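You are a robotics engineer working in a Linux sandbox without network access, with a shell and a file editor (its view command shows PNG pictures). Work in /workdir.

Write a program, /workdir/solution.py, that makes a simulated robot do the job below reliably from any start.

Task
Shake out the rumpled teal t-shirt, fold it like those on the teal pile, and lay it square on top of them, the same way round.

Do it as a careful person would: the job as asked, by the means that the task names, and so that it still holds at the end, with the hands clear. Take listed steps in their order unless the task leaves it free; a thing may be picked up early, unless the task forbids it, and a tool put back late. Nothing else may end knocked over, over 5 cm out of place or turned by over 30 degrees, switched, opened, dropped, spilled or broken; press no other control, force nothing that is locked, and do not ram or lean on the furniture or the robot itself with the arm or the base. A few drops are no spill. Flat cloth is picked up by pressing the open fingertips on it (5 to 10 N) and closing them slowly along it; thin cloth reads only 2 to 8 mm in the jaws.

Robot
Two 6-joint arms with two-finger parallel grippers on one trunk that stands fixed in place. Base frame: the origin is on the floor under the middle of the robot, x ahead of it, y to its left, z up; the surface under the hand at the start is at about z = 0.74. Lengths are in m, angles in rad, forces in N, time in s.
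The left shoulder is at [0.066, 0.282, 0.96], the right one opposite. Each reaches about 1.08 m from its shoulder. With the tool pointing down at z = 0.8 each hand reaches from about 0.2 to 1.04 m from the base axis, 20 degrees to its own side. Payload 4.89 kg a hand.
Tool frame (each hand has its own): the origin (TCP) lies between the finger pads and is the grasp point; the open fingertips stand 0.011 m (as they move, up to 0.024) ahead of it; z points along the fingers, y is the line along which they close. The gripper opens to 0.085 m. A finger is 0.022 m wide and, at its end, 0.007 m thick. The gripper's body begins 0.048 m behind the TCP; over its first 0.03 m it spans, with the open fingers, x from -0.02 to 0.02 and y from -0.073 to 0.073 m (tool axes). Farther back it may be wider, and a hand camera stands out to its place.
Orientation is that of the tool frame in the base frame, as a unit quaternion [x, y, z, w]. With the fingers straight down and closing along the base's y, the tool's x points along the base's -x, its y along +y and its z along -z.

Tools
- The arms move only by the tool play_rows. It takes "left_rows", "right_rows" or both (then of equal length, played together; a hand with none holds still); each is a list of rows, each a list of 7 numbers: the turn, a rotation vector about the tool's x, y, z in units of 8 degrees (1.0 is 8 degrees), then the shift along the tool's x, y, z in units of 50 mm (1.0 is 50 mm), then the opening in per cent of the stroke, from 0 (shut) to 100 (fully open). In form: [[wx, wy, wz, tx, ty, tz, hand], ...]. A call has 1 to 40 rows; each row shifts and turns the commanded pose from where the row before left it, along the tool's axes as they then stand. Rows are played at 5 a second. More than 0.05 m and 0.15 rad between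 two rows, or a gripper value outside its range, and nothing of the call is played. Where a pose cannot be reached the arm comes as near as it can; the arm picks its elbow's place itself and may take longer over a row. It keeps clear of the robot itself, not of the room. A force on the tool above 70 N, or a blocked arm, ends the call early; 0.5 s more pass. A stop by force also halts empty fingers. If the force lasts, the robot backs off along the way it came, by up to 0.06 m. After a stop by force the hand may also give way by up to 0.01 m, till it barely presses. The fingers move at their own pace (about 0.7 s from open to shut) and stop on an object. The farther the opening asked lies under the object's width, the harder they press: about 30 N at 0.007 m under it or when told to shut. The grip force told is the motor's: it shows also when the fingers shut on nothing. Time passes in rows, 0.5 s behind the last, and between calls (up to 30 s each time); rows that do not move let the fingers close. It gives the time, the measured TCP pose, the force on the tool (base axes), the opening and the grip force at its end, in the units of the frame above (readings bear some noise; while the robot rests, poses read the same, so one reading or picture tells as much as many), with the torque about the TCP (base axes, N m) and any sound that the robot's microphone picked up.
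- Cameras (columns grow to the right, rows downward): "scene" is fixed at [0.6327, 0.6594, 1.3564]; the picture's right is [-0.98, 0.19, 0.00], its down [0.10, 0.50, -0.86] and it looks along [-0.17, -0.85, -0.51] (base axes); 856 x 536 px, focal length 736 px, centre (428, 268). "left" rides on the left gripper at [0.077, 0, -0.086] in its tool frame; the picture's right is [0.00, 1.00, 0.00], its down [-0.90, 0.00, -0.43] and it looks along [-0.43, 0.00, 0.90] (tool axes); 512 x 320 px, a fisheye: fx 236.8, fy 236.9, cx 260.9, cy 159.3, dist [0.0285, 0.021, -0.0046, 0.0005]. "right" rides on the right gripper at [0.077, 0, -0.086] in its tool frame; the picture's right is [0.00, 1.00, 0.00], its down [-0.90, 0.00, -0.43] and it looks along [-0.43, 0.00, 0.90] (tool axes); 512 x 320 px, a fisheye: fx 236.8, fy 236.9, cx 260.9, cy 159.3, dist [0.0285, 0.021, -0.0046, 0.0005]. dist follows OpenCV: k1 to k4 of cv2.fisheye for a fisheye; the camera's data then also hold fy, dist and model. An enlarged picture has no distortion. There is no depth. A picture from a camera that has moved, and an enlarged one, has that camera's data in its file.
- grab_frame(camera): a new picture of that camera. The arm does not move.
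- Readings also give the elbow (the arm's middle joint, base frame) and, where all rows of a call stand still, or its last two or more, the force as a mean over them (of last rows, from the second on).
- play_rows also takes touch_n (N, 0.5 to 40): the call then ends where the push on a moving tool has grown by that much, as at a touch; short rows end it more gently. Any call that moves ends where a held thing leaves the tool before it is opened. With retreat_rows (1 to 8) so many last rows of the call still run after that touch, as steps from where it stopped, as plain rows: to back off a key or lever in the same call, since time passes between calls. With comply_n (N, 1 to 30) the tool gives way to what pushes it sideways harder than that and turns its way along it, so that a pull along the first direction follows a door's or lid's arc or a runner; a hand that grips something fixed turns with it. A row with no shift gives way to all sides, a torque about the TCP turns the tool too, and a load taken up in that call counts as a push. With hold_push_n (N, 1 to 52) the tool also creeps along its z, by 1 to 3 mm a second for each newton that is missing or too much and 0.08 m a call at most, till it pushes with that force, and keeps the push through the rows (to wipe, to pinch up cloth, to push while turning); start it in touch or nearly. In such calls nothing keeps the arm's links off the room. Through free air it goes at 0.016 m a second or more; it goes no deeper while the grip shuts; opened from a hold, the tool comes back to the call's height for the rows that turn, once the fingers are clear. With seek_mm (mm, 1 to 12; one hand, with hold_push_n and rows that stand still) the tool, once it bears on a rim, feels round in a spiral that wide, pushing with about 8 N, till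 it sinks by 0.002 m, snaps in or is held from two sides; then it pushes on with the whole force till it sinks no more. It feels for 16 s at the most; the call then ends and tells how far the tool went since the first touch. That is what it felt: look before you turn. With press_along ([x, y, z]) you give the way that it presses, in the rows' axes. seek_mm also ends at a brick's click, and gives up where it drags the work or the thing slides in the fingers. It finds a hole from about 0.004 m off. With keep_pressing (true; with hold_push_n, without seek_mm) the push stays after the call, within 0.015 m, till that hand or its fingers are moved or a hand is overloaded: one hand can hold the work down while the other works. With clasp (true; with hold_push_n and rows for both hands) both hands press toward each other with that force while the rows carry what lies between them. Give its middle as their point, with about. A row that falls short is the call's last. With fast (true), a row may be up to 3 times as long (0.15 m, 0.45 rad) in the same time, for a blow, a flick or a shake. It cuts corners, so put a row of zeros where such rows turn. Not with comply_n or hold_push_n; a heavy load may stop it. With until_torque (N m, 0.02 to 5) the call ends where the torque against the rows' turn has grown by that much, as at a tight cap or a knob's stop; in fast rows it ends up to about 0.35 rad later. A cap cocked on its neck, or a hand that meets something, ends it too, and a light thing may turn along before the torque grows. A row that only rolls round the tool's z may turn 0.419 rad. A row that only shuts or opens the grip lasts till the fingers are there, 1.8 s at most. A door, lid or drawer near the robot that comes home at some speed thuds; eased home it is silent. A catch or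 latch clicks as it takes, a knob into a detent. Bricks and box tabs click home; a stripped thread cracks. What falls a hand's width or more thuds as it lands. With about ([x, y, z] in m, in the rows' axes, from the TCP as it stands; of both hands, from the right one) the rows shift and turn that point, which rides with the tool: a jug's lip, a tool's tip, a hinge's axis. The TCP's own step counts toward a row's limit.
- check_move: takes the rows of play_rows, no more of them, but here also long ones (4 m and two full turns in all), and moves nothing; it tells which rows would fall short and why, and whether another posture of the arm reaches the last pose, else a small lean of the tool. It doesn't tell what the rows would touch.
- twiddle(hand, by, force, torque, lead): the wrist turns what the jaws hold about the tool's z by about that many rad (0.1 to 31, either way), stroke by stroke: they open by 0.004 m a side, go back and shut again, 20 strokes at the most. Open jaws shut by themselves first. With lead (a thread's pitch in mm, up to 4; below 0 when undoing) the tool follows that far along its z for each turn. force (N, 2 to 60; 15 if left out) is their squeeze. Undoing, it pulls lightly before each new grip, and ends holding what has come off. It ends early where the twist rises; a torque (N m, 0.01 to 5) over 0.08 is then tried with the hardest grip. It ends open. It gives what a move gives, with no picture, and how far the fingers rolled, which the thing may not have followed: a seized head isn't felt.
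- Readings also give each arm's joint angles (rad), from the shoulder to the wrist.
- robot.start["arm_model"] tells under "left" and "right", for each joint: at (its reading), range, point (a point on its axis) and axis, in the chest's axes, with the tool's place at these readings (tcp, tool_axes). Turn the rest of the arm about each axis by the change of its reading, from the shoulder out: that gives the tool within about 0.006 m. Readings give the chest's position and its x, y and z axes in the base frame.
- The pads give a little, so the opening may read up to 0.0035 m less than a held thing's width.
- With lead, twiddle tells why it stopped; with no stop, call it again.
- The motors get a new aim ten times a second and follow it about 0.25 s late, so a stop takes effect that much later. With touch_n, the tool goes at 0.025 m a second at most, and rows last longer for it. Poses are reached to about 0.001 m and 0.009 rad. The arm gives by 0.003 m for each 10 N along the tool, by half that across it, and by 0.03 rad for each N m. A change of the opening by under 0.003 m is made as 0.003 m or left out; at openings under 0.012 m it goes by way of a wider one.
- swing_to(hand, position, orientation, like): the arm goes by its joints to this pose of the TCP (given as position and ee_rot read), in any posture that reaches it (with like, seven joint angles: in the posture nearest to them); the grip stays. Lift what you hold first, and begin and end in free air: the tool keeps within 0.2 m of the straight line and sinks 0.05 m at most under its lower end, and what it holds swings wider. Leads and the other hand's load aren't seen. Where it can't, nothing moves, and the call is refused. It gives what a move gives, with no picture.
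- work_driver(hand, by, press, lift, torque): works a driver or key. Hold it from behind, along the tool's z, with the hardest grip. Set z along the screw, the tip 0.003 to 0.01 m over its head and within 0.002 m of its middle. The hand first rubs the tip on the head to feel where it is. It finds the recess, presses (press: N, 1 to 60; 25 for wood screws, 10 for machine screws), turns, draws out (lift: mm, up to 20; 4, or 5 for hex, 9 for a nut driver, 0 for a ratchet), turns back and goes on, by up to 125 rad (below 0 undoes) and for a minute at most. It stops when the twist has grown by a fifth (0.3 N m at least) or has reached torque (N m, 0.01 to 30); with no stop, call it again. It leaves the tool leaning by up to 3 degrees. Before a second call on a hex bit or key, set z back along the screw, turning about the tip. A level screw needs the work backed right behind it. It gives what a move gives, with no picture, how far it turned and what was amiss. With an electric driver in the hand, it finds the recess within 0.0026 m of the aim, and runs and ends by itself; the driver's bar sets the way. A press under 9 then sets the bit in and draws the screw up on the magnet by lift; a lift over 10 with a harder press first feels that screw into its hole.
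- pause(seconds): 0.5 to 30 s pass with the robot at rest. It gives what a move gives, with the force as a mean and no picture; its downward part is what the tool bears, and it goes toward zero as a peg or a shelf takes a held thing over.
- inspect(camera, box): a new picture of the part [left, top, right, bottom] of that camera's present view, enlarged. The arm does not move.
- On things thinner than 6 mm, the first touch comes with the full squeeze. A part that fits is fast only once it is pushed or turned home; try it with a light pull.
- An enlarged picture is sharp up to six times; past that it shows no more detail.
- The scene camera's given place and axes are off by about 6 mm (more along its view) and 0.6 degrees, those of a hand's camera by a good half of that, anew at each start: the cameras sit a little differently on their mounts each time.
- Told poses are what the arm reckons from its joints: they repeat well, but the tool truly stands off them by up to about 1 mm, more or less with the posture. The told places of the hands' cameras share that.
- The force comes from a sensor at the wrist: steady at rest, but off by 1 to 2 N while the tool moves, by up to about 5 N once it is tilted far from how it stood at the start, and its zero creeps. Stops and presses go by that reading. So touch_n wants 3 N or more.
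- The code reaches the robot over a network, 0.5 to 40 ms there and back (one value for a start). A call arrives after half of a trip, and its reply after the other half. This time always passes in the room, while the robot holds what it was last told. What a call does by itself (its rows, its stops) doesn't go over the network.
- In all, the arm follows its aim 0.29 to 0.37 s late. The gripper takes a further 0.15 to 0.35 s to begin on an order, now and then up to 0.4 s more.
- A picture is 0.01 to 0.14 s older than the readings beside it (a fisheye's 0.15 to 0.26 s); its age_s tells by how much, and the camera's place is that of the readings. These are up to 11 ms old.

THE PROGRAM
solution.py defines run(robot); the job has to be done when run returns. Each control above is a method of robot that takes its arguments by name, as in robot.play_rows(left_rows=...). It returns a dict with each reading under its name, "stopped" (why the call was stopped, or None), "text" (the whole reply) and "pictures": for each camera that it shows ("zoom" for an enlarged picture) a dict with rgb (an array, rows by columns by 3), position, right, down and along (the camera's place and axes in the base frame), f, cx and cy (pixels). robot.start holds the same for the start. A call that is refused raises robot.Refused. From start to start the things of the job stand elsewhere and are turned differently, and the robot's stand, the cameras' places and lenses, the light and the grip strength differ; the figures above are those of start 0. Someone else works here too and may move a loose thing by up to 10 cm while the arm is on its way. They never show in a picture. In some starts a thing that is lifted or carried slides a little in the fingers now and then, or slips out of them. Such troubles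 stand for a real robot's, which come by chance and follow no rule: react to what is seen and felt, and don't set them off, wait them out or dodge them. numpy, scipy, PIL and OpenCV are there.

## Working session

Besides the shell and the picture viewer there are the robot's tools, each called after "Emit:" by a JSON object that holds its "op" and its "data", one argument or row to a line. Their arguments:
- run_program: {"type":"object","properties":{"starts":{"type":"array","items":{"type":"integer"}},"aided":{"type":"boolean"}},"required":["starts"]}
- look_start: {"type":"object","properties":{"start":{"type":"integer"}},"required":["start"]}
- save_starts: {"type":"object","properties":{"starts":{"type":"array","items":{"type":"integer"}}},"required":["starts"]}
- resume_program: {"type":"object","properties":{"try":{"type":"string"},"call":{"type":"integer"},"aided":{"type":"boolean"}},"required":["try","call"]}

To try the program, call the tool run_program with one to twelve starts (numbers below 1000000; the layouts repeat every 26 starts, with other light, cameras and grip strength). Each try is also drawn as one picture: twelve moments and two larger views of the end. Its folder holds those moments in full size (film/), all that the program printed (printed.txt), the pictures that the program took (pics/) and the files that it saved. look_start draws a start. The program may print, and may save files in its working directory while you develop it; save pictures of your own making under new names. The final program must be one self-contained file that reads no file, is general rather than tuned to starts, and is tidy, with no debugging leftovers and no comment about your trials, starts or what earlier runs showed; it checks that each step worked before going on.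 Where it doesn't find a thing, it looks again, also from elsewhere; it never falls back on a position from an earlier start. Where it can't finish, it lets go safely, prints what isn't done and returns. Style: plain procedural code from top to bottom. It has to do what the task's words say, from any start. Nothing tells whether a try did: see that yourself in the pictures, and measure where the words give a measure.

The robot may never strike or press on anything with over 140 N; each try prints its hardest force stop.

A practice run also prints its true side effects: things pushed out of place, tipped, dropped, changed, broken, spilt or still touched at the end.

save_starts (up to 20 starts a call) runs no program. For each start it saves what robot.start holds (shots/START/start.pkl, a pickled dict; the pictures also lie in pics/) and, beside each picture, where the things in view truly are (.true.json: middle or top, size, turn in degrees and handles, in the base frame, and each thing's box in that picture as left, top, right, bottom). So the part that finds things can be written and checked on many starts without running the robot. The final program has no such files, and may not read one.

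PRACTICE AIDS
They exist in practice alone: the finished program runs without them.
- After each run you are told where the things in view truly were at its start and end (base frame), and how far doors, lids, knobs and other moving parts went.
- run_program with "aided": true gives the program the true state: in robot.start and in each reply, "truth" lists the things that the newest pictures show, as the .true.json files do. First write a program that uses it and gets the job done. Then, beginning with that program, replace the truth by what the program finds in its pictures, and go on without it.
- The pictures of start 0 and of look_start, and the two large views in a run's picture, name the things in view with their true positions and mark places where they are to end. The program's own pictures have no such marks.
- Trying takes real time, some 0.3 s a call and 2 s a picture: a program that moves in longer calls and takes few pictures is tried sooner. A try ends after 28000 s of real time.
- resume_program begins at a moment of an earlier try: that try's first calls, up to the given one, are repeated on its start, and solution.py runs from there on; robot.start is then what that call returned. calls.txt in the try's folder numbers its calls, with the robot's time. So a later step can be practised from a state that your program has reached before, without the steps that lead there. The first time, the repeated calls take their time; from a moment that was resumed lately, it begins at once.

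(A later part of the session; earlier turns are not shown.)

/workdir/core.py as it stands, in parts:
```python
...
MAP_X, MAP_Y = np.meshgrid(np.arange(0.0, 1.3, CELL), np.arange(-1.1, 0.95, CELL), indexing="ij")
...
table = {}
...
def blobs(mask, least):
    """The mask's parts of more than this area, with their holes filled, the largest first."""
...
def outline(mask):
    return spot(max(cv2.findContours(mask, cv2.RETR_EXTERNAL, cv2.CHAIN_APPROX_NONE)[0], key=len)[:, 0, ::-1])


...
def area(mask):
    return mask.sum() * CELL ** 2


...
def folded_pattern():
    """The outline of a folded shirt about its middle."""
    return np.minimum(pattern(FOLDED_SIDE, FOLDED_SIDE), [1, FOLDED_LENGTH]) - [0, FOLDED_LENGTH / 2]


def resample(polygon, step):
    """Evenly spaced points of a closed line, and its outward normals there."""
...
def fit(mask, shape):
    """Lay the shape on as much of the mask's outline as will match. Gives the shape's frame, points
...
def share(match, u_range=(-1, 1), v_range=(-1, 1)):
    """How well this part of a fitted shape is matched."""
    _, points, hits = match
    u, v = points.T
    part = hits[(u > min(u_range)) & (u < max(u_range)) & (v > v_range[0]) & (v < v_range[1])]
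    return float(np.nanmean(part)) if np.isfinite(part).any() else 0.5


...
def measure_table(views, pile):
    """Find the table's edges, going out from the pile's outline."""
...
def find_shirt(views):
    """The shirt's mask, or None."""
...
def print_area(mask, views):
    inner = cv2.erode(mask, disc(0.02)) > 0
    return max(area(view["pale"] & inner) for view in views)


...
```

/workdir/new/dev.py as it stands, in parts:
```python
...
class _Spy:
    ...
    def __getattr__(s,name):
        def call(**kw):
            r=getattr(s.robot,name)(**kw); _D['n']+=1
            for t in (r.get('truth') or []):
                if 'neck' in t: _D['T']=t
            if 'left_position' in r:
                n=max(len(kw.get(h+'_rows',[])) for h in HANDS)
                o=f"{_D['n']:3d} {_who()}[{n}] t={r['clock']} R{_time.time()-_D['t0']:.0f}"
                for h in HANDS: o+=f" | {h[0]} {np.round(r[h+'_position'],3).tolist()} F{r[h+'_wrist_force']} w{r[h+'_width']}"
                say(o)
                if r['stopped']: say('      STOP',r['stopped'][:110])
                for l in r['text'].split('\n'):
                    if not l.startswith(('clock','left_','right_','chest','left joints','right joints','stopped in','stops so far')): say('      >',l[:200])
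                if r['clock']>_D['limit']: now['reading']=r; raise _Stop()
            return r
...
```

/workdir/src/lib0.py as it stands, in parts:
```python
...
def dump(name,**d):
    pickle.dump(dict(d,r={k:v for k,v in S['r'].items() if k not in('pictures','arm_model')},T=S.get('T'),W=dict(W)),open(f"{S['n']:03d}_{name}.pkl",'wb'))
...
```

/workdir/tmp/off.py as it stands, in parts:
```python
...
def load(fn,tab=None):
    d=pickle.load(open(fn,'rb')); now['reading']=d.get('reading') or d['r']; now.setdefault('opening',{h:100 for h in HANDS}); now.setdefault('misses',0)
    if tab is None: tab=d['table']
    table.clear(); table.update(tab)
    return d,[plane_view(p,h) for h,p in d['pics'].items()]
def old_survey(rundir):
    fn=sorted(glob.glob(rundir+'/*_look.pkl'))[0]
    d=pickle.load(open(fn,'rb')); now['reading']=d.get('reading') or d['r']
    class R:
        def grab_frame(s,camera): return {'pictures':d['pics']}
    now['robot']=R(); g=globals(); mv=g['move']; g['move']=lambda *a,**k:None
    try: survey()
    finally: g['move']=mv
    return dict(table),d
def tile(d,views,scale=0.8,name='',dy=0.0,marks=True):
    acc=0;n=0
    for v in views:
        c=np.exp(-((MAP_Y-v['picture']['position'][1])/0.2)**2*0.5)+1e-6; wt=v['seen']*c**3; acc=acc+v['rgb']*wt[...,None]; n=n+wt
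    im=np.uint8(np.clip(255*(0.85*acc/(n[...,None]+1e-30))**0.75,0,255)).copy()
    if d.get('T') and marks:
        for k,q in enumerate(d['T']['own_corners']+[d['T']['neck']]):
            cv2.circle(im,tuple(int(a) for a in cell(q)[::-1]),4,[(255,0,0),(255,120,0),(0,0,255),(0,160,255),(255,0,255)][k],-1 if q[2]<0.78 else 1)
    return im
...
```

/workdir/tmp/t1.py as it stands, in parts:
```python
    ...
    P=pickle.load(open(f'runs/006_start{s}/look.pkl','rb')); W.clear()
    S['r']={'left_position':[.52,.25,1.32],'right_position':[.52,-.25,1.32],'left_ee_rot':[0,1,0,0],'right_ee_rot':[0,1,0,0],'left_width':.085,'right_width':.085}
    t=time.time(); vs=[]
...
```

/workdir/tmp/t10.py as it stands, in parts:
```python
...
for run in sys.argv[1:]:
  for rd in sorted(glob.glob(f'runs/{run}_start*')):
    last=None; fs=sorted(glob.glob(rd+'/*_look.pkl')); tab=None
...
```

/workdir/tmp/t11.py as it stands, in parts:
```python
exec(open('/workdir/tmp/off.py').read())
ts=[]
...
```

```bash
cd /workdir; sed -n 1,60p runs/020_start22/log.txt | cut -c1-210; python3 - <<'E'
import pickle
d=pickle.load(open('/workdir/shots/0/start.pkl','rb'))
for j in d['arm_model']['right']['joints'] if 'joints' in d['arm_model']['right'] else d['arm_model']['right'].items(): print(j)
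E
```

```text
  1 survey<run[3] t=2.2 R3 | l [0.5, 0.249, 1.3] F[-0.4, 0.8, -0.1] w0.0852 | r [0.499, -0.25, 1.299] F[-0.3, -0.3, 0.0] w0.0852
      T 3 [[0.702, -0.247, 0.795], [0.789, -0.222, 0.741], [0.727, -0.249, 0.741], [0.699, -0.11, 0.741]] [0.707, -0.197, 0.744] 0.13
   fit folded [ 0.708 -0.77   2.842] 0.41
   fit folded [ 0.695 -0.287  1.659] 0.25
  4 survey<run[2] t=3.7 R8 | l [0.601, 0.102, 1.319] F[0.4, 0.2, -0.6] w0.0852 | r [0.602, -0.498, 1.319] F[-0.3, -0.7, -0.6] w0.0852
      T 5 [[0.702, -0.247, 0.795], [0.789, -0.222, 0.741], [0.727, -0.249, 0.741], [0.699, -0.11, 0.741]] [0.707, -0.197, 0.744] 0.13
   fit folded [ 0.687 -0.731  1.575] 0.89
{'near': np.float64(0.4475), 'far': np.float64(1.1475), 'mid': np.float64(-0.16625000000000012), 'left': np.float64(0.2549999999999999), 'pile': array([ 0.68664394, -0.73125188,  1.57508408]), 'home': array([ 0
  6 look<next_step[1] t=4.8 R11 | l [0.599, 0.056, 1.321] F[-0.3, 0.7, -0.1] w0.0852 | r [0.598, -0.383, 1.321] F[0.0, 0.2, 0.2] w0.0852
      T 8 [[0.702, -0.247, 0.795], [0.789, -0.222, 0.741], [0.727, -0.249, 0.741], [0.699, -0.11, 0.741]] [0.707, -0.197, 0.744] 0.13
   fit folded [ 0.687 -0.723  1.575] 0.89
   print_area 0.0
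   fit 16 [ 0.701 -0.357  0.456] all 0.15 neck 0.48 | sh 0.00 sl 0.50 seam 0.50 hem 0.50 | sh 0.95 sl 0.00 seam 0.00 hem 0.00
   pinch {'left': ([0.61, -0.203], -8)}
 10 pinch<next_step[4] t=6.8 R25 | l [0.63, -0.206, 0.828] F[-0.1, 0.0, -0.1] w0.0604 | r [0.599, -0.385, 1.32] F[-0.5, 0.1, -0.4] w0.0852
 11 pinch<next_step[10] t=10.8 R126 | l [0.655, -0.211, 0.775] F[-4.0, 1.5, 18.3] w0.0083 | r [0.598, -0.384, 1.321] F[-0.1, 0.0, 0.1] w0.0852
   yaws [-99, 0]
== spread_by_corners 11 ['left']
 12 trail<spread_by_corners[14] t=15.3 R195 | l [0.608, -0.145, 1.569] F[-1.4, 1.0, -3.8] w0.0077 | r [0.45, -0.717, 1.151] F[0.3, 0.2, 0.0] w0.0852
 13 trail<spread_by_corners[14] t=18.8 R249 | l [0.602, 0.431, 1.026] F[0.2, 0.5, -2.3] w0.0071 | r [0.599, -0.254, 1.321] F[0.3, 0.2, 0.1] w0.0852
      T 14 [[0.664, 0.419, 0.927], [0.594, 0.243, 0.742], [0.556, 0.378, 0.908], [0.548, 0.44, 0.887]] [0.585, 0.38, 0.9] 0.11
 15 trail<spread_by_corners[4] t=20.4 R277 | l [0.602, 0.561, 0.887] F[-0.7, 0.1, -1.6] w0.0071 | r [0.599, -0.254, 1.321] F[0.3, 0.5, 0.6] w0.0852
      T 16 [[0.665, 0.524, 0.797], [0.596, 0.244, 0.742], [0.553, 0.483, 0.786], [0.55, 0.54, 0.757]] [0.587, 0.483, 0.779] 0.17
   trail (array([0.595 , 0.2475]), array([0.39959001, 0.91669397]), np.float64(0.41250119884987557))
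   pinch {'right': ([0.595, 0.247], 66)}
 17 pinch<spread_by_corners[5] t=22.2 R308 | l [0.601, 0.561, 0.888] F[0.1, 0.8, -2.1] w0.0071 | r [0.599, 0.255, 0.831] F[0.4, 0.6, 0.8] w0.0503
 18 pinch<spread_by_corners[10] t=25.7 R365 | l [0.601, 0.56, 0.887] F[-0.1, 0.6, -2.1] w0.0071 | r [0.608, 0.277, 0.766] F[-0.4, -1.7, 5.6] w0.0036
   yaws [1, -24]
 19 trail<spread_by_corners[6] t=27.3 R394 | l [0.601, 0.56, 0.887] F[-0.3, 0.1, -2.0] w0.0071 | r [0.607, 0.276, 0.991] F[0.2, 0.6, -0.8] w0.0036
      > right hand out of reach, approached as far as the arm can: row 3 (row 3: joint 3 at its end (1 is at the shoulder); short by 0.107 m and 0.0 rad)
!! next_step a hand fell short of its place [('spread_by_corners', 692), ('trail', 672), ('move', 241)]
== spread_by_corners 19 ['right']
 20 trail<spread_by_corners[13] t=28.9 R424 | l [0.551, 0.502, 0.976] F[-0.1, 0.1, -1.2] w0.0852 | r [0.606, 0.275, 0.999] F[0.0, 0.1, -0.1] w0.0036
      > right hand out of reach, approached as far as the arm can: row 1 (row 1: joint 3 at its end (1 is at the shoulder); short by 0.018 m and 0.0 rad)
!! next_step a hand fell short of its place [('spread_by_corners', 692), ('trail', 675), ('move', 241)]
== spread_by_corners 20 ['right']
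 21 trail<spread_by_corners[12] t=29.8 R435 | l [0.501, 0.442, 1.062] F[-0.2, 0.2, -0.3] w0.0852 | r [0.604, 0.272, 1.009] F[0.2, 0.6, -0.9] w0.0036
      > right hand out of reach, approached as far as the arm can: row 1 (row 1: joint 3 at its end (1 is at the shoulder); short by 0.025 m and 0.0 rad)
!! next_step a hand fell short of its place [('spread_by_corners', 692), ('trail', 675), ('move', 241)]
== spread_by_corners 21 ['right']
 22 trail<spread_by_corners[11] t=30.7 R445 | l [0.451, 0.385, 1.15] F[-0.9, 0.0, -0.2] w0.0852 | r [0.604, 0.271, 1.019] F[-0.2, 0.3, -0.7] w0.0036
      > right hand out of reach, approached as far as the arm can: row 1 (row 1: joint 3 at its end (1 is at the shoulder); short by 0.054 m and 0.0 rad)
!! next_step a hand fell short of its place [('spread_by_corners', 692), ('trail', 675), ('move', 241)]
== spread_by_corners 22 ['right']
 23 trail<spread_by_corners[11] t=31.6 R457 | l [0.45, 0.384, 1.15] F[-0.4, 0.2, -0.6] w0.0852 | r [0.602, 0.27, 1.03] F[-0.1, 0.3, -1.0] w0.0036
      > right hand out of reach, approached as far as the arm can: row 1 (row 1: joint 3 at its end (1 is at the shoulder); short by 0.046 m and 0.0 rad)
!! next_step a hand fell short of its place [('spread_by_corners', 692), ('trail', 675), ('move', 241)]
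== spread_by_corners 23 ['right']
 24 trail<spread_by_corners[11] t=32.6 R467 | l [0.45, 0.383, 1.15] F[-0.6, 0.9, -0.1] w0.0852 | r [0.602, 0.269, 1.036] F[-0.4, 0.5, -0.7] w0.0036
      > right hand out of reach, approached as far as the arm can: row 1 (row 1: joint 3 at its end (1 is at the shoulder); short by 0.043 m and 0.0 rad)
!! next_step a hand fell short of its place [('spread_by_corners', 692), ('trail', 675), ('move', 241)]
== spread_by_corners 24 ['right']
 25 trail<spread_by_corners[11] t=33.5 R478 | l [0.449, 0.384, 1.151] F[-0.4, 0.0, 0.1] w0.0852 | r [0.6, 0.267, 1.046] F[-0.3, 0.4, -0.7] w0.0036
      > right hand out of reach, approached as far as the arm can: row 1 (row 1: joint 3 at its end (1 is at the shoulder); short by 0.035 m and 0.0 rad)
!! next_step a hand fell short of its place [('spread_by_corners', 692), ('trail', 675), ('move', 241)]
== spread_by_corners 25 ['right']
 26 trail<spread_by_corners[11] t=34.4 R488 | l [0.45, 0.383, 1.149] F[-0.5, 0.6, 0.3] w0.0852 | r [0.599, 0.266, 1.055] F[0.0, 0.5, -1.2] w0.0036
      > right hand out of reach, approached as far as the arm can: row 1 (row 1: joint 3 at its end (1 is at the shoulder); short by 0.029 m and 0.0 rad)
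!! next_step a hand fell short of its place [('spread_by_corners', 692), ('trail', 675), ('move', 241)]
== spread_by_corners 26 ['right']
('at', [0.29147, 0.13491, 0.0, 1.57673, 1.71287, 1.57027, 0.2913])
('range', [[-2.96706, 2.96706], [-1.65806, 1.95477], [0.0, 0.0], [0.03491, 2.86234], [-1.15192, 4.76475], [-2.96706, 2.96706], [-3.05433, 3.05433]])
('point', [[0.06, -0.42, 0.0], [0.0203, -0.2878, 0.0], [0.0203, -0.2878, 0.0], [0.1128, -0.3969, 0.4211], [0.4845, -0.2853, 0.3661], [0.448, -0.1637, 0.3661], [0.5439, -0.1348, 0.2662]])
('axis', [[0.0, 0.0, 1.0], [-0.2874, 0.9578, 0.0], [0.0, 0.0, 0.0], [-0.2874, 0.9578, 0.0], [0.2874, -0.9578, 0.0], [-0.9578, -0.2874, -0.0011], [0.0009, 0.0009, -1.0]])
('slides', [False, False, False, False, False, False, False])
('tcp', [0.544, -0.1347, 0.1242])
('tool_axes', [[-1.0, -0.0002, -0.0009], [-0.0002, 1.0, 0.0009], [0.0009, 0.0009, -1.0]])
```

```bash
cd /workdir; python3 tmp/t10.py 020 2>&1 | cut -c1-170; python3 tmp/sh.py 0.62 7 020:0 020:3 020:13 020:17 020:22 020:9
```

```text
020_start0/008 A0.040 open 0.13 ang 0.47 all 0.15 neck 0.49 [0.09, 0.21] neckerr 0.142 corner print 0.0000
020_start0/041 A0.177 open 0.55 ang 2.61 all 0.32 neck 0.00 [0.09, 0.09] neckerr 0.219 corner print 0.0002
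020_start0/059 A0.148 open 0.45 ang 2.46 all 0.29 neck 0.00 [0.09, 0.09] neckerr 0.192 corner print 0.0000
020_start0/077 A0.184 open 0.56 ang -2.31 all 0.43 neck 0.86 [0.21, 0.21] neckerr 0.014 SHOULD print 0.0044
020_start0/097 A0.270 open 0.81 ang 0.02 all 0.40 neck 0.90 [0.21, 0.16] neckerr 0.022 TURN print 0.0094
020_start0/109 A0.263 open 0.8 ang -0.00 all 0.57 neck 0.95 [0.21, 0.16] neckerr 0.019 TURN print 0.0000
020_start0/118 A0.203 open 0.61 ang -0.01 all 0.33 neck 0.17 [0.09, 0.09] neckerr 0.051 corner print 0.0000
020_start13/008 A0.041 open 0.13 ang 0.83 all 0.17 neck 0.49 [0.09, 0.21] neckerr 0.152 corner print 0.0000
020_start13/032 A0.184 open 0.53 ang -2.08 all 0.19 neck 0.76 [0.19, 0.21] neckerr 0.144 corner print 0.0000
020_start13/050 A0.203 open 0.62 ang -2.19 all 0.40 neck 0.84 [0.21, 0.21] neckerr 0.016 SHOULD print 0.0106
020_start13/058 A0.210 open 0.62 ang -2.20 all 0.42 neck 0.83 [0.21, 0.21] neckerr 0.015 SHOULD print 0.0108
020_start13/078 A0.255 open 0.76 ang -0.01 all 0.45 neck 0.84 [0.21, 0.15] neckerr 0.025 TURN print 0.0042
020_start13/090 A0.275 open 0.79 ang 0.01 all 0.55 neck 0.91 [0.21, 0.17] neckerr 0.004 TURN print 0.0000
020_start13/099 A0.198 open 0.58 ang 3.12 all 0.34 neck 0.55 [0.14, 0.09] neckerr 0.652 corner print 0.0000
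020_start13/105 A0.162 open 0.44 ang -0.95 all 0.20 neck 0.69 [0.21, 0.21] neckerr 0.086 corner print 0.0036
020_start13/111 A0.114 open 0.32 ang 2.11 all 0.29 neck 0.38 [0.21, 0.09] neckerr 0.094 corner print 0.0091
020_start13/129 A0.169 open 0.51 ang -3.14 all 0.21 neck 0.32 [0.15, 0.09] neckerr 0.190 corner print 0.0001
020_start17/008 A0.040 open 0.13 ang 2.89 all 0.13 neck 0.82 [0.12, 0.11] neckerr 0.072 corner print 0.0000
020_start17/046 A0.204 open 0.6 ang -2.22 all 0.42 neck 0.56 [0.21, 0.21] neckerr 0.016 corner print 0.0000
020_start17/064 A0.238 open 0.69 ang -1.58 all 0.51 neck 0.50 [0.21, 0.21] neckerr 0.504 corner print 0.0000
020_start17/082 A0.168 open 0.5 ang -0.80 all 0.24 neck 0.66 [0.21, 0.21] neckerr 0.016 corner print 0.0000
020_start17/121 A0.177 open 0.53 ang -0.64 all 0.25 neck 0.71 [0.21, 0.2] neckerr 0.012 SHOULD print 0.0000
020_start22/008 A0.039 open 0.13 ang 0.46 all 0.15 neck 0.48 [0.09, 0.21] neckerr 0.143 corner print 0.0000
020_start22/045 A0.221 open 0.65 ang 2.75 all 0.42 neck 0.07 [0.09, 0.09] neckerr 0.074 corner print 0.0020
020_start22/063 A0.178 open 0.55 ang 0.01 all 0.31 neck 0.11 [0.21, 0.09] neckerr 0.626 corner print 0.0035
020_start22/081 A0.215 open 0.65 ang -2.33 all 0.46 neck 0.88 [0.21, 0.21] neckerr 0.016 SHOULD print 0.0090
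020_start22/100 A0.173 open 0.54 ang -1.42 all 0.17 neck 0.71 [0.21, 0.18] neckerr 0.394 corner print 0.0050
020_start22/118 A0.224 open 0.67 ang -2.31 all 0.46 neck 0.78 [0.21, 0.21] neckerr 0.014 SHOULD print 0.0000
020_start3/008 A0.040 open 0.13 ang 3.04 all 0.11 neck 0.75 [0.12, 0.1] neckerr 0.073 corner print 0.0000
020_start3/026 A0.179 open 0.56 ang -2.37 all 0.30 neck 0.66 [0.09, 0.21] neckerr 0.012 corner print 0.0000
020_start3/044 A0.167 open 0.51 ang -0.90 all 0.25 neck 0.39 [0.21, 0.21] neckerr 0.024 corner print 0.0000
020_start3/062 A0.214 open 0.64 ang -2.30 all 0.48 neck 0.79 [0.21, 0.21] neckerr 0.008 SHOULD print 0.0000
020_start3/082 A0.260 open 0.79 ang -0.03 all 0.37 neck 0.83 [0.21, 0.16] neckerr 0.014 TURN print 0.0000
020_start3/094 A0.254 open 0.76 ang 0.03 all 0.37 neck 0.65 [0.2, 0.09] neckerr 0.013 TURN print 0.0070
020_start3/106 A0.239 open 0.72 ang 0.04 all 0.28 neck 0.70 [0.21, 0.13] neckerr 0.026 TURN print 0.0000
020_start3/115 A0.167 open 0.51 ang -0.10 all 0.53 neck 0.03 [0.21, 0.09] neckerr 0.088 corner print 0.0000
020_start3/121 A0.147 open 0.42 ang -1.42 all 0.17 neck 0.72 [0.18, 0.21] neckerr 0.249 corner print 0.0021
020_start3/127 A0.099 open 0.29 ang 2.01 all 0.38 neck 0.25 [0.21, 0.09] neckerr 0.088 corner print 0.0099
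020_start9/008 A0.042 open 0.13 ang 0.63 all 0.18 neck 0.48 [0.09, 0.21] neckerr 0.149 corner print 0.0000
020_start9/026 A0.207 open 0.62 ang -2.49 all 0.41 neck 0.87 [0.2, 0.21] neckerr 0.017 SHOULD print 0.0000
020_start9/046 A0.255 open 0.77 ang 0.07 all 0.41 neck 0.90 [0.21, 0.15] neckerr 0.019 TURN print 0.0000
020_start9/058 A0.271 open 0.8 ang -0.00 all 0.47 neck 0.92 [0.21, 0.19] neckerr 0.014 TURN print 0.0079
020_start9/070 A0.254 open 0.75 ang 0.02 all 0.47 neck 0.86 [0.21, 0.15] neckerr 0.010 TURN print 0.0000
020_start9/079 A0.182 open 0.55 ang 3.08 all 0.31 neck 0.57 [0.14, 0.09] neckerr 0.659 corner print 0.0000
020_start9/085 A0.163 open 0.43 ang -1.30 all 0.20 neck 0.60 [0.09, 0.17] neckerr 0.201 corner print 0.0019
020_start9/091 A0.103 open 0.31 ang -3.10 all 0.21 neck 0.00 [0.09, 0.09] neckerr 0.316 corner print 0.0096
020_start9/117 A0.228 open 0.68 ang -0.74 all 0.48 neck 0.40 [0.21, 0.21] neckerr 0.025 corner print 0.0102
```

View /workdir/tmp/m1.png

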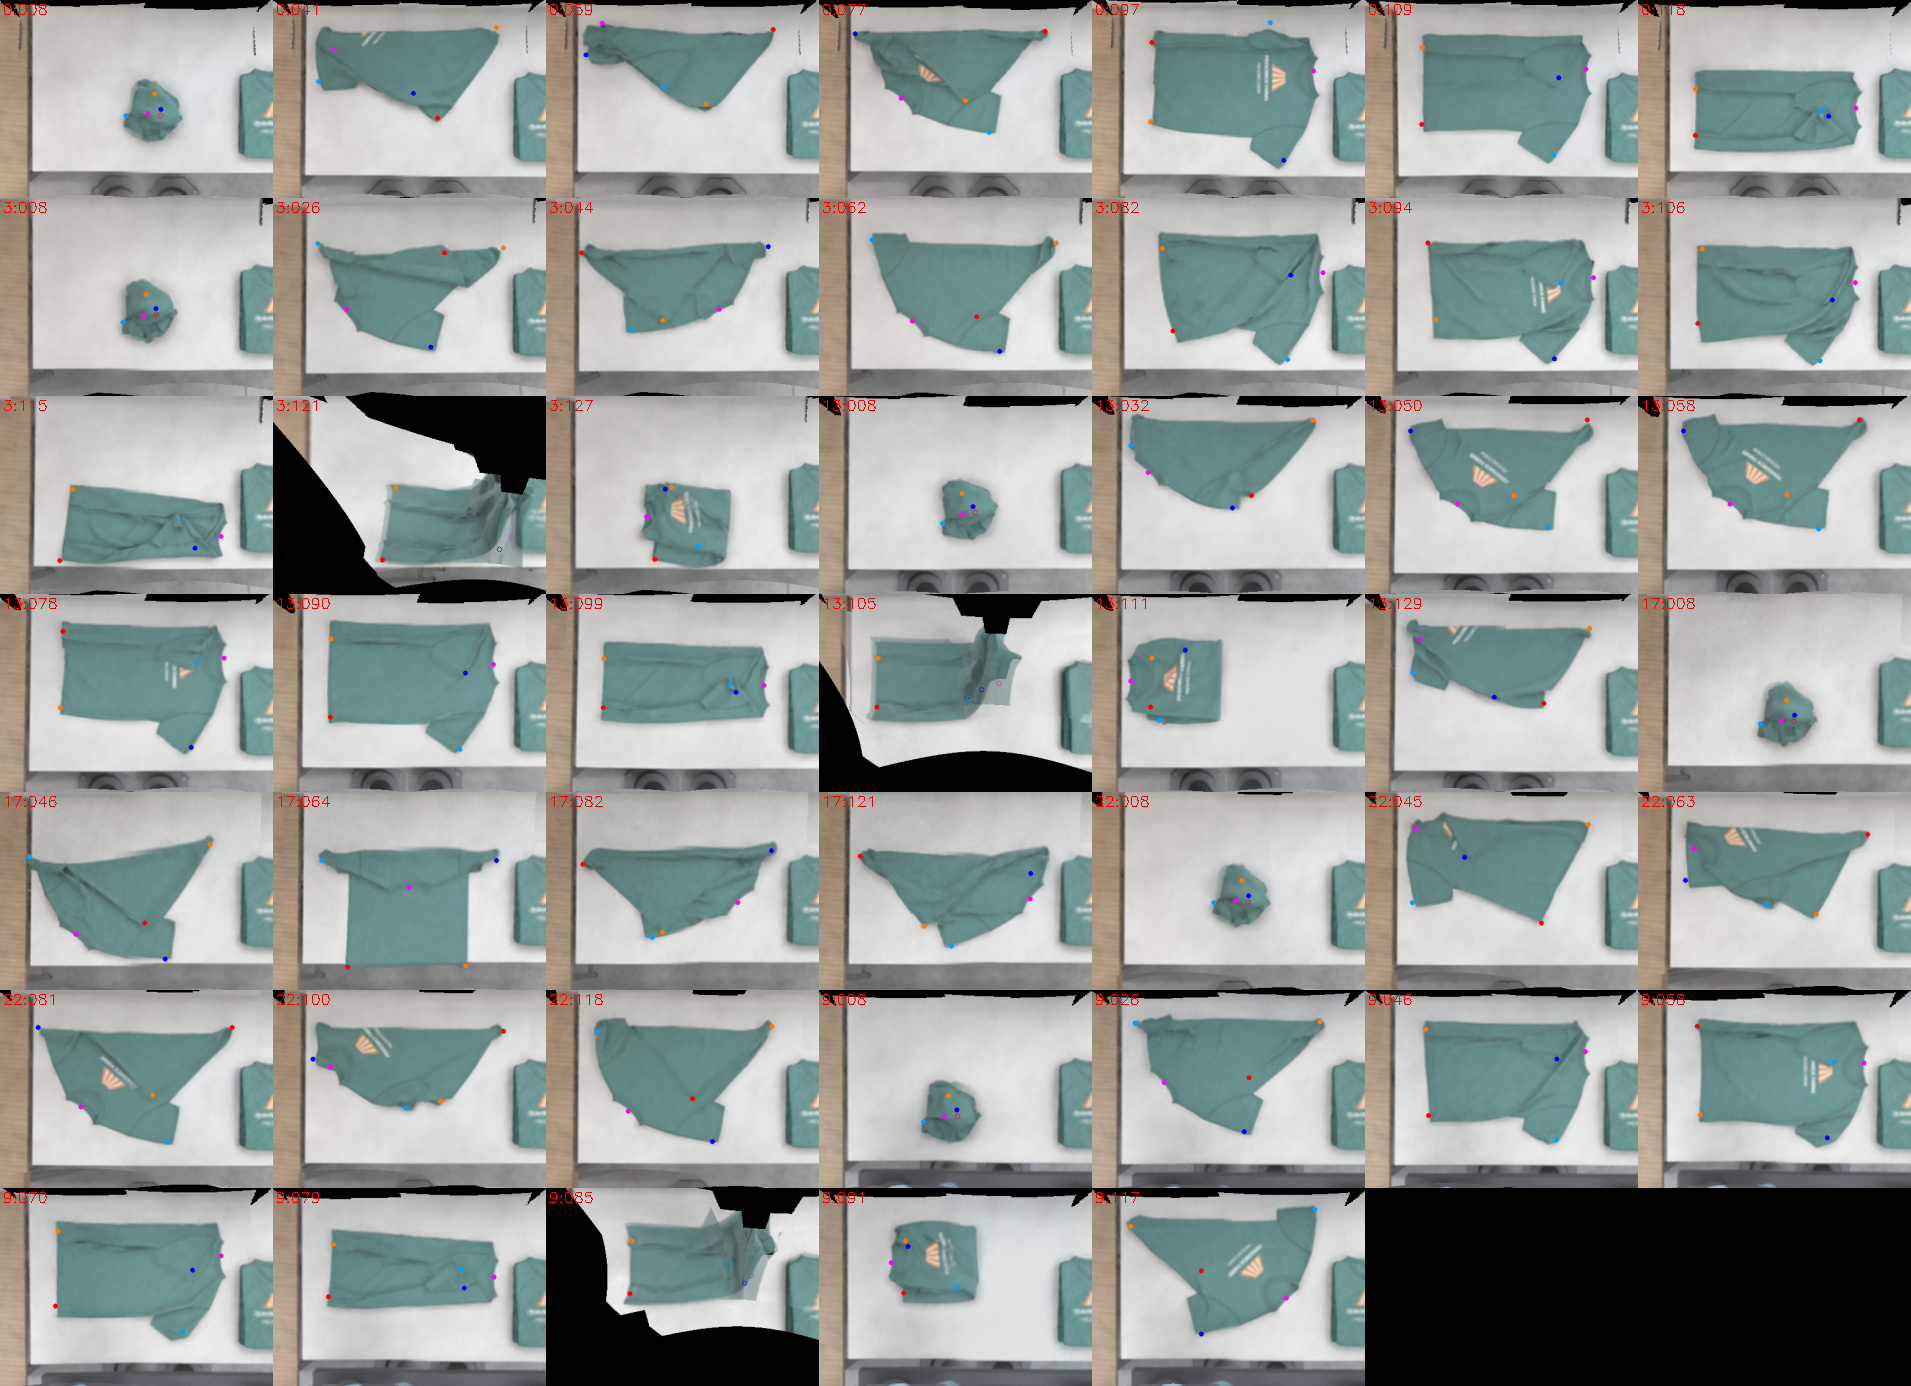

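```bash
cd /workdir; ls runs | tr '\n' ' '; cat > tmp/mkset.py <<'E'
exec(open('/workdir/tmp/off.py').read())
out=[]
for run in sys.argv[2:]:
  for rd in sorted(glob.glob(f'runs/{run}_start*')):
    last=None; fs=sorted(glob.glob(rd+'/*_look.pkl')); tab=None
    if not fs: continue
    try:
      if int(run)<19:
        d,vs=load(fs[0],dict(near=0.1,far=0.9,mid=0)); parts=blobs(vs[0]["teal"]|vs[1]["teal"],0.03)
        measure_table(vs,outline(max(parts,key=lambda p:share(fit(p,folded_pattern()))))); tab=dict(table); tab['pile']=np.r_[tab['near']+0.245,tab['mid']-0.56,np.pi/2]
    except Exception as e: print(rd,'skip',repr(e)); continue
    for fn in fs[1:]:
        d=pickle.load(open(fn,'rb'))
        if len(d['pics'])<2 or not d.get('T'): continue
        r=d.get('reading') or d['r']
        if min(r['left_position'][2],r['right_position'][2])<1.2: continue
        k=np.array(d['T']['own_corners'])
        if last is not None and np.abs(k-last).max()<0.005: continue
        last=k; d,vs=load(fn,tab); m=find_shirt(vs)
        if m is None or area(m)<0.09: continue
        out.append(dict(name=fn[5:-9],mask=np.packbits(m),T=d['T'],table=dict(table),print=print_area(m,vs)))
pickle.dump(out,open(sys.argv[1],'wb')); print(len(out))
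E
time python3 tmp/mkset.py tmp/set1.pkl 010 011 012 013 014 015 016 017 018 019 020
```

```text
003_start6 004_start6 005_start10 005_start12 005_start14 005_start6 006_start1 006_start10 006_start13 006_start14 006_start17 006_start19 006_start20 006_start22 006_start25 006_start3 006_start6 006_start9 007_start13 007_start17 007_start22 007_start3 007_start6 007_start9 008_start0 008_start13 008_start17 008_start22 008_start3 008_start6 009_start0 009_start13 009_start17 009_start22 009_start3 009_start6 010_start13 011_start13 012_start13 013_start6 014_start13 015_start13 016_start6 017_start13 018_start13 019_start0 019_start13 019_start17 019_start22 019_start3 019_start9 020_start0 020_start13 020_start17 020_start22 020_start3 020_start9 runs/013_start6 skip IndexError('list index out of range')
runs/016_start6 skip IndexError('list index out of range')
67
real	0m6.699s
user	0m6.571s
sys	0m0.509s
```

```bash
cd /workdir; python3 tmp/mkset.py tmp/set1.pkl 007 008 009 010 011 012 014 015 017 018 019 020 2>&1 | tail -5; cat > tmp/t20.py <<'E'
exec(open('/workdir/tmp/off.py').read())
S=[]
for f in sys.argv[1:]: S+=pickle.load(open(f,'rb'))
def collars(mask):
    rim,normals=resample(gaussian_filter1d(outline(mask),1.5,axis=0,mode="wrap"),0.005)
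    n=len(rim); best=(9,None)
    res=[]
    for k in range(26,36):
        a=rim; b=np.roll(rim,-k,0)
        chord=b-a; L=np.linalg.norm(chord,axis=1); e=chord/L[:,None]
        inw=e[:,::-1]*[1,-1]; inw*=-np.sign(np.sum(inw*np.roll(normals,-k//2,0)))
        dep=lambda j,o=a:((np.roll(rim,-j,0)-o)*inw).sum(1)
        dip=np.mean([dep(j) for j in range(k//3,2*k//3+1)],0)
        s1,s2=dep(-8),dep(k+8)
        t1,t2=dep(-16),dep(k+16)
        for i in range(n): res.append((i,k,L[i],dip[i],s1[i],s2[i],t1[i],t2[i],*(a[i]+b[i])/2,*inw[i]))
    r=np.array(res)
    cost=((r[:,2]-0.15)/0.015)**2+((r[:,3]-0.02)/0.006)**2+(((r[:,4:6]-0.018)/0.008)**2).sum(1)+(((r[:,6:8]-0.034)/0.016)**2).sum(1)
    cost[r[:,8]<table['near']+0.01]=99
    i=np.argmin(cost); return cost[i],r[i]
ts=[]
for s in S:
    table.clear(); table.update(s['table']); m=np.unpackbits(s['mask']).reshape(MAP_X.shape)
    c,r=collars(m); nk=np.array(s['T']['neck'][:2])
    drim=np.linalg.norm(outline(m)-nk,axis=1).min()
    err=np.linalg.norm(r[8:10]+0.02*r[10:12]-nk)
    print(s['name'],'A%.3f'%area(m),'rim %.3f'%drim,'cost %.1f err %.3f'%(c,err),np.round(r[2:8],3),'FALSE' if err>0.04 and c<14 else 'MISS' if drim<0.02 and (c>8 or err>0.04) else '')
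E
python3 tmp/t20.py tmp/set1.pkl
```

```text
112
007_start13/024 A0.196 rim 0.002 cost 2.0 err 0.010 [0.146 0.012 0.019 0.019 0.039 0.038] 
007_start17/018 A0.186 rim 0.001 cost 2.2 err 0.154 [0.16  0.014 0.012 0.016 0.038 0.036] FALSE
007_start17/028 A0.188 rim 0.001 cost 3.4 err 0.378 [0.159 0.013 0.017 0.01  0.044 0.029] FALSE
007_start22/026 A0.161 rim 0.023 cost 7.8 err 0.081 [0.157 0.006 0.016 0.012 0.032 0.05 ] FALSE
007_start22/036 A0.249 rim 0.002 cost 13.6 err 0.185 [0.159 0.005 0.007 0.004 0.028 0.013] FALSE
007_start3/024 A0.180 rim 0.001 cost 16.5 err 0.153 [ 0.145 -0.     0.021  0.006  0.046  0.013] MISS
007_start3/034 A0.157 rim 0.002 cost 5.7 err 0.340 [0.141 0.02  0.016 0.008 0.053 0.009] FALSE
007_start6/018 A0.200 rim 0.006 cost 3.0 err 0.017 [0.143 0.01  0.018 0.019 0.033 0.035] 
007_start6/028 A0.240 rim 0.005 cost 5.3 err 0.030 [0.143 0.007 0.021 0.016 0.037 0.029] 
007_start9/024 A0.231 rim 0.002 cost 2.7 err 0.012 [0.142 0.011 0.019 0.02  0.036 0.033] 
007_start9/034 A0.195 rim 0.008 cost 7.3 err 0.102 [0.166 0.01  0.013 0.008 0.022 0.046] FALSE
008_start0/024 A0.192 rim 0.001 cost 0.9 err 0.013 [0.15  0.015 0.017 0.019 0.032 0.034] 
008_start0/035 A0.222 rim 0.012 cost 0.3 err 0.013 [0.148 0.018 0.018 0.016 0.033 0.038] 
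008_start13/022 A0.192 rim 0.054 cost 6.9 err 0.063 [0.141 0.01  0.013 0.017 0.053 0.057] FALSE
008_start17/016 A0.187 rim 0.002 cost 3.5 err 0.013 [0.143 0.01  0.015 0.018 0.029 0.038] 
008_start22/024 A0.191 rim 0.001 cost 2.6 err 0.035 [0.158 0.021 0.012 0.013 0.05  0.044] 
008_start3/022 A0.226 rim 0.002 cost 5.8 err 0.014 [0.144 0.006 0.021 0.02  0.035 0.033] 
008_start3/033 A0.222 rim 0.007 cost 2.5 err 0.012 [0.154 0.016 0.017 0.012 0.031 0.052] 
008_start6/016 A0.181 rim 0.002 cost 13.4 err 0.147 [0.144 0.002 0.021 0.006 0.041 0.013] FALSE
008_start6/027 A0.206 rim 0.014 cost 1.7 err 0.022 [0.151 0.012 0.017 0.018 0.032 0.031] 
009_start0/016 A0.186 rim 0.005 cost 4.7 err 0.012 [0.138 0.009 0.022 0.021 0.043 0.035] 
009_start0/030 A0.189 rim 0.011 cost 1.0 err 0.015 [0.15  0.014 0.02  0.02  0.035 0.034] 
009_start13/022 A0.193 rim 0.003 cost 5.7 err 0.014 [0.148 0.009 0.017 0.018 0.009 0.032] 
009_start13/036 A0.296 rim 0.007 cost 1.9 err 0.013 [0.146 0.012 0.017 0.018 0.03  0.031] 
009_start13/050 A0.292 rim 0.006 cost 0.6 err 0.009 [0.15  0.016 0.017 0.017 0.03  0.032] 
009_start13/063 A0.264 rim 0.004 cost 1.0 err 0.011 [0.149 0.016 0.018 0.012 0.033 0.036] 
009_start13/071 A0.178 rim 0.003 cost 1.5 err 0.010 [0.144 0.015 0.017 0.014 0.043 0.027] 
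009_start13/079 A0.103 rim 0.005 cost 1.6 err 0.011 [0.145 0.015 0.016 0.013 0.041 0.03 ] 
009_start17/016 A0.177 rim 0.001 cost 8.9 err 0.017 [0.134 0.004 0.019 0.021 0.036 0.047] MISS
009_start17/030 A0.207 rim 0.006 cost 1.8 err 0.013 [0.145 0.013 0.019 0.016 0.035 0.043] 
009_start22/024 A0.194 rim 0.014 cost 9.2 err 0.035 [0.166 0.007 0.011 0.012 0.049 0.052] MISS
009_start22/038 A0.203 rim 0.018 cost 8.2 err 0.358 [0.156 0.021 0.003 0.01  0.008 0.048] FALSE
009_start22/052 A0.210 rim 0.014 cost 9.3 err 0.576 [0.125 0.009 0.024 0.02  0.046 0.056] FALSE
009_start22/066 A0.215 rim 0.010 cost 12.1 err 0.500 [0.158 0.004 0.016 0.004 0.028 0.012] FALSE
009_start22/080 A0.209 rim 0.002 cost 11.9 err 0.545 [0.148 0.008 0.013 0.003 0.048 0.007] FALSE
009_start3/022 A0.202 rim 0.001 cost 0.9 err 0.006 [0.15  0.014 0.018 0.019 0.037 0.034] 
009_start3/036 A0.211 rim 0.005 cost 2.3 err 0.012 [0.145 0.015 0.018 0.017 0.036 0.053] 
009_start3/050 A0.178 rim 0.006 cost 2.8 err 0.567 [0.161 0.019 0.007 0.018 0.041 0.041] FALSE
009_start3/064 A0.219 rim 0.002 cost 14.3 err 0.117 [ 0.149 -0.001  0.009  0.016  0.021  0.023] MISS
009_start3/078 A0.220 rim 0.006 cost 5.2 err 0.019 [0.137 0.011 0.022 0.017 0.038 0.056] 
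009_start6/022 A0.185 rim 0.037 cost 6.7 err 0.416 [0.142 0.016 0.006 0.018 0.013 0.056] FALSE
009_start6/036 A0.262 rim 0.012 cost 6.9 err 0.031 [0.164 0.008 0.015 0.01  0.029 0.046] 
009_start6/049 A0.239 rim 0.014 cost 6.5 err 0.028 [0.14  0.013 0.009 0.017 0.014 0.056] 
009_start6/057 A0.183 rim 0.013 cost 4.9 err 0.028 [0.15  0.012 0.008 0.013 0.028 0.051] 
009_start6/065 A0.111 rim 0.015 cost 5.4 err 0.028 [0.155 0.01  0.008 0.011 0.034 0.045] 
010_start13/010 A0.157 rim 0.005 cost 12.6 err 0.019 [0.126 0.011 0.027 0.023 0.067 0.058] MISS
011_start13/010 A0.175 rim 0.005 cost 4.0 err 0.012 [0.145 0.014 0.017 0.009 0.054 0.039] 
011_start13/019 A0.092 rim 0.005 cost 3.4 err 0.012 [0.141 0.013 0.015 0.017 0.051 0.044] 
014_start13/011 A0.191 rim 0.004 cost 1.4 err 0.010 [0.145 0.014 0.018 0.014 0.037 0.04 ] 
015_start13/010 A0.292 rim 0.813 cost 16.4 err 1.269 [0.137 0.    0.016 0.006 0.046 0.012] 
015_start13/021 A0.291 rim 0.564 cost 10.0 err 0.802 [0.157 0.003 0.018 0.011 0.041 0.021] FALSE
019_start0/033 A0.225 rim 0.002 cost 1.7 err 0.008 [0.141 0.013 0.018 0.018 0.032 0.032] 
019_start0/054 A0.273 rim 0.007 cost 3.4 err 0.020 [0.141 0.01  0.02  0.014 0.034 0.028] 
019_start0/067 A0.278 rim 0.008 cost 2.4 err 0.029 [0.147 0.012 0.015 0.016 0.029 0.032] 
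019_start0/080 A0.268 rim 0.008 cost 4.5 err 0.017 [0.141 0.011 0.021 0.011 0.035 0.018] 
019_start0/093 A0.269 rim 0.004 cost 3.9 err 0.031 [0.146 0.012 0.01  0.022 0.023 0.035] 
019_start0/114 A0.204 rim 0.013 cost 13.3 err 0.233 [0.137 0.002 0.017 0.01  0.057 0.019] FALSE
019_start0/131 A0.203 rim 0.001 cost 5.4 err 0.014 [0.138 0.007 0.017 0.02  0.028 0.033] 
019_start13/025 A0.176 rim 0.006 cost 5.0 err 0.019 [0.148 0.008 0.016 0.022 0.039 0.043] 
019_start13/042 A0.139 rim 0.007 cost 12.0 err 0.091 [0.142 0.01  0.014 0.001 0.051 0.004] FALSE
019_start22/033 A0.220 rim 0.001 cost 2.7 err 0.013 [0.142 0.011 0.018 0.02  0.032 0.036] 
019_start22/054 A0.264 rim 0.007 cost 6.5 err 0.023 [0.138 0.007 0.02  0.021 0.035 0.048] 
019_start3/041 A0.200 rim 0.002 cost 1.4 err 0.009 [0.151 0.013 0.018 0.02  0.038 0.036] 
019_start3/062 A0.274 rim 0.017 cost 6.5 err 0.030 [0.152 0.008 0.019 0.005 0.037 0.038] 
019_start3/083 A0.217 rim 0.018 cost 9.4 err 0.090 [0.166 0.013 0.003 0.015 0.013 0.052] FALSE
019_start3/100 A0.194 rim 0.001 cost 2.4 err 0.014 [0.147 0.011 0.022 0.019 0.037 0.033] 
019_start3/121 A0.213 rim 0.040 cost 7.4 err 0.067 [0.138 0.023 0.01  0.01  0.002 0.045] FALSE
019_start3/138 A0.242 rim 0.004 cost 3.9 err 0.021 [0.143 0.009 0.017 0.016 0.031 0.031] 
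019_start9/025 A0.198 rim 0.001 cost 1.7 err 0.014 [0.146 0.012 0.017 0.017 0.036 0.034] 
019_start9/046 A0.284 rim 0.008 cost 3.3 err 0.018 [0.136 0.011 0.018 0.017 0.035 0.031] 
019_start9/067 A0.243 rim 0.005 cost 12.8 err 0.024 [0.128 0.001 0.015 0.021 0.028 0.044] MISS
019_start9/084 A0.196 rim 0.006 cost 1.9 err 0.008 [0.146 0.012 0.017 0.016 0.032 0.032] 
019_start9/105 A0.218 rim 0.031 cost 14.2 err 0.276 [0.127 0.006 0.02  0.008 0.059 0.008] 
019_start9/122 A0.189 rim 0.003 cost 2.3 err 0.012 [0.151 0.013 0.015 0.013 0.028 0.027] 
020_start0/041 A0.177 rim 0.066 cost 4.9 err 0.071 [0.143 0.013 0.02  0.017 0.053 0.056] FALSE
020_start0/059 A0.148 rim 0.010 cost 12.0 err 0.596 [0.139 0.006 0.016 0.006 0.052 0.008] FALSE
020_start0/077 A0.184 rim 0.004 cost 1.9 err 0.013 [0.147 0.012 0.02  0.018 0.035 0.033] 
020_start0/097 A0.270 rim 0.008 cost 1.1 err 0.025 [0.149 0.016 0.016 0.015 0.03  0.026] 
020_start0/109 A0.263 rim 0.004 cost 1.0 err 0.024 [0.15  0.015 0.015 0.015 0.028 0.032] 
020_start0/118 A0.203 rim 0.006 cost 0.5 err 0.008 [0.146 0.019 0.015 0.021 0.036 0.033] 
020_start13/032 A0.184 rim 0.007 cost 7.3 err 0.404 [0.152 0.01  0.023 0.007 0.048 0.014] FALSE
020_start13/050 A0.203 rim 0.006 cost 2.0 err 0.009 [0.152 0.012 0.019 0.02  0.036 0.035] 
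020_start13/058 A0.210 rim 0.004 cost 2.2 err 0.013 [0.147 0.012 0.019 0.018 0.042 0.033] 
020_start13/078 A0.255 rim 0.010 cost 1.6 err 0.027 [0.151 0.013 0.017 0.017 0.031 0.034] 
020_start13/090 A0.275 rim 0.002 cost 2.5 err 0.009 [0.16  0.014 0.018 0.011 0.033 0.024] 
020_start13/099 A0.198 rim 0.001 cost 2.7 err 0.006 [0.155 0.014 0.016 0.012 0.048 0.029] 
020_start13/111 A0.114 rim 0.006 cost 2.4 err 0.013 [0.146 0.013 0.02  0.017 0.042 0.047] 
020_start13/129 A0.169 rim 0.023 cost 2.5 err 0.051 [0.157 0.018 0.013 0.01  0.045 0.043] FALSE
020_start17/046 A0.204 rim 0.002 cost 5.6 err 0.013 [0.139 0.007 0.019 0.019 0.032 0.035] 
020_start17/064 A0.238 rim 0.148 cost 11.3 err 0.287 [0.148 0.008 0.017 0.002 0.037 0.004] FALSE
020_start17/082 A0.168 rim 0.004 cost 2.0 err 0.161 [0.161 0.02  0.014 0.013 0.026 0.045] FALSE
020_start17/121 A0.177 rim 0.003 cost 4.8 err 0.015 [0.138 0.008 0.016 0.019 0.029 0.031] 
020_start22/045 A0.221 rim 0.018 cost 8.5 err 0.070 [0.124 0.01  0.022 0.023 0.038 0.057] FALSE
020_start22/063 A0.178 rim 0.033 cost 7.0 err 0.451 [0.152 0.027 0.008 0.005 0.018 0.042] FALSE
020_start22/081 A0.215 rim 0.001 cost 1.3 err 0.012 [0.145 0.014 0.021 0.017 0.037 0.031] 
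020_start22/100 A0.173 rim 0.009 cost 0.5 err 0.398 [0.15  0.02  0.019 0.015 0.025 0.034] FALSE
020_start22/118 A0.224 rim 0.007 cost 2.5 err 0.015 [0.147 0.011 0.018 0.021 0.031 0.036] 
020_start3/026 A0.179 rim 0.008 cost 8.1 err 0.019 [0.139 0.005 0.024 0.022 0.046 0.042] MISS
020_start3/044 A0.167 rim 0.002 cost 15.0 err 0.198 [ 0.159  0.013 -0.003  0.015 -0.003  0.05 ] MISS
020_start3/062 A0.214 rim 0.001 cost 2.5 err 0.008 [0.142 0.011 0.018 0.019 0.034 0.032] 
020_start3/082 A0.260 rim 0.014 cost 5.8 err 0.024 [0.146 0.012 0.019 0.007 0.032 0.013] 
020_start3/094 A0.254 rim 0.013 cost 3.7 err 0.028 [0.142 0.01  0.012 0.021 0.029 0.036] 
020_start3/106 A0.239 rim 0.014 cost 2.6 err 0.018 [0.143 0.015 0.015 0.009 0.03  0.026] 
020_start3/115 A0.167 rim 0.006 cost 6.7 err 0.012 [0.127 0.014 0.021 0.013 0.061 0.037] 
020_start3/127 A0.099 rim 0.002 cost 6.9 err 0.018 [0.144 0.009 0.009 0.018 0.048 0.052] 
020_start9/026 A0.207 rim 0.002 cost 0.9 err 0.010 [0.151 0.014 0.018 0.018 0.037 0.034] 
020_start9/046 A0.255 rim 0.007 cost 1.4 err 0.025 [0.145 0.014 0.016 0.019 0.028 0.039] 
020_start9/058 A0.271 rim 0.007 cost 2.0 err 0.020 [0.152 0.012 0.016 0.016 0.029 0.032] 
020_start9/070 A0.254 rim 0.008 cost 3.6 err 0.020 [0.145 0.012 0.021 0.009 0.038 0.028] 
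020_start9/079 A0.182 rim 0.007 cost 5.9 err 0.016 [0.136 0.011 0.02  0.012 0.059 0.036] 
020_start9/091 A0.103 rim 0.007 cost 13.0 err 0.024 [0.128 0.004 0.01  0.023 0.019 0.056] MISS
020_start9/117 A0.228 rim 0.003 cost 11.7 err 0.021 [0.129 0.001 0.018 0.018 0.032 0.033] MISS
```

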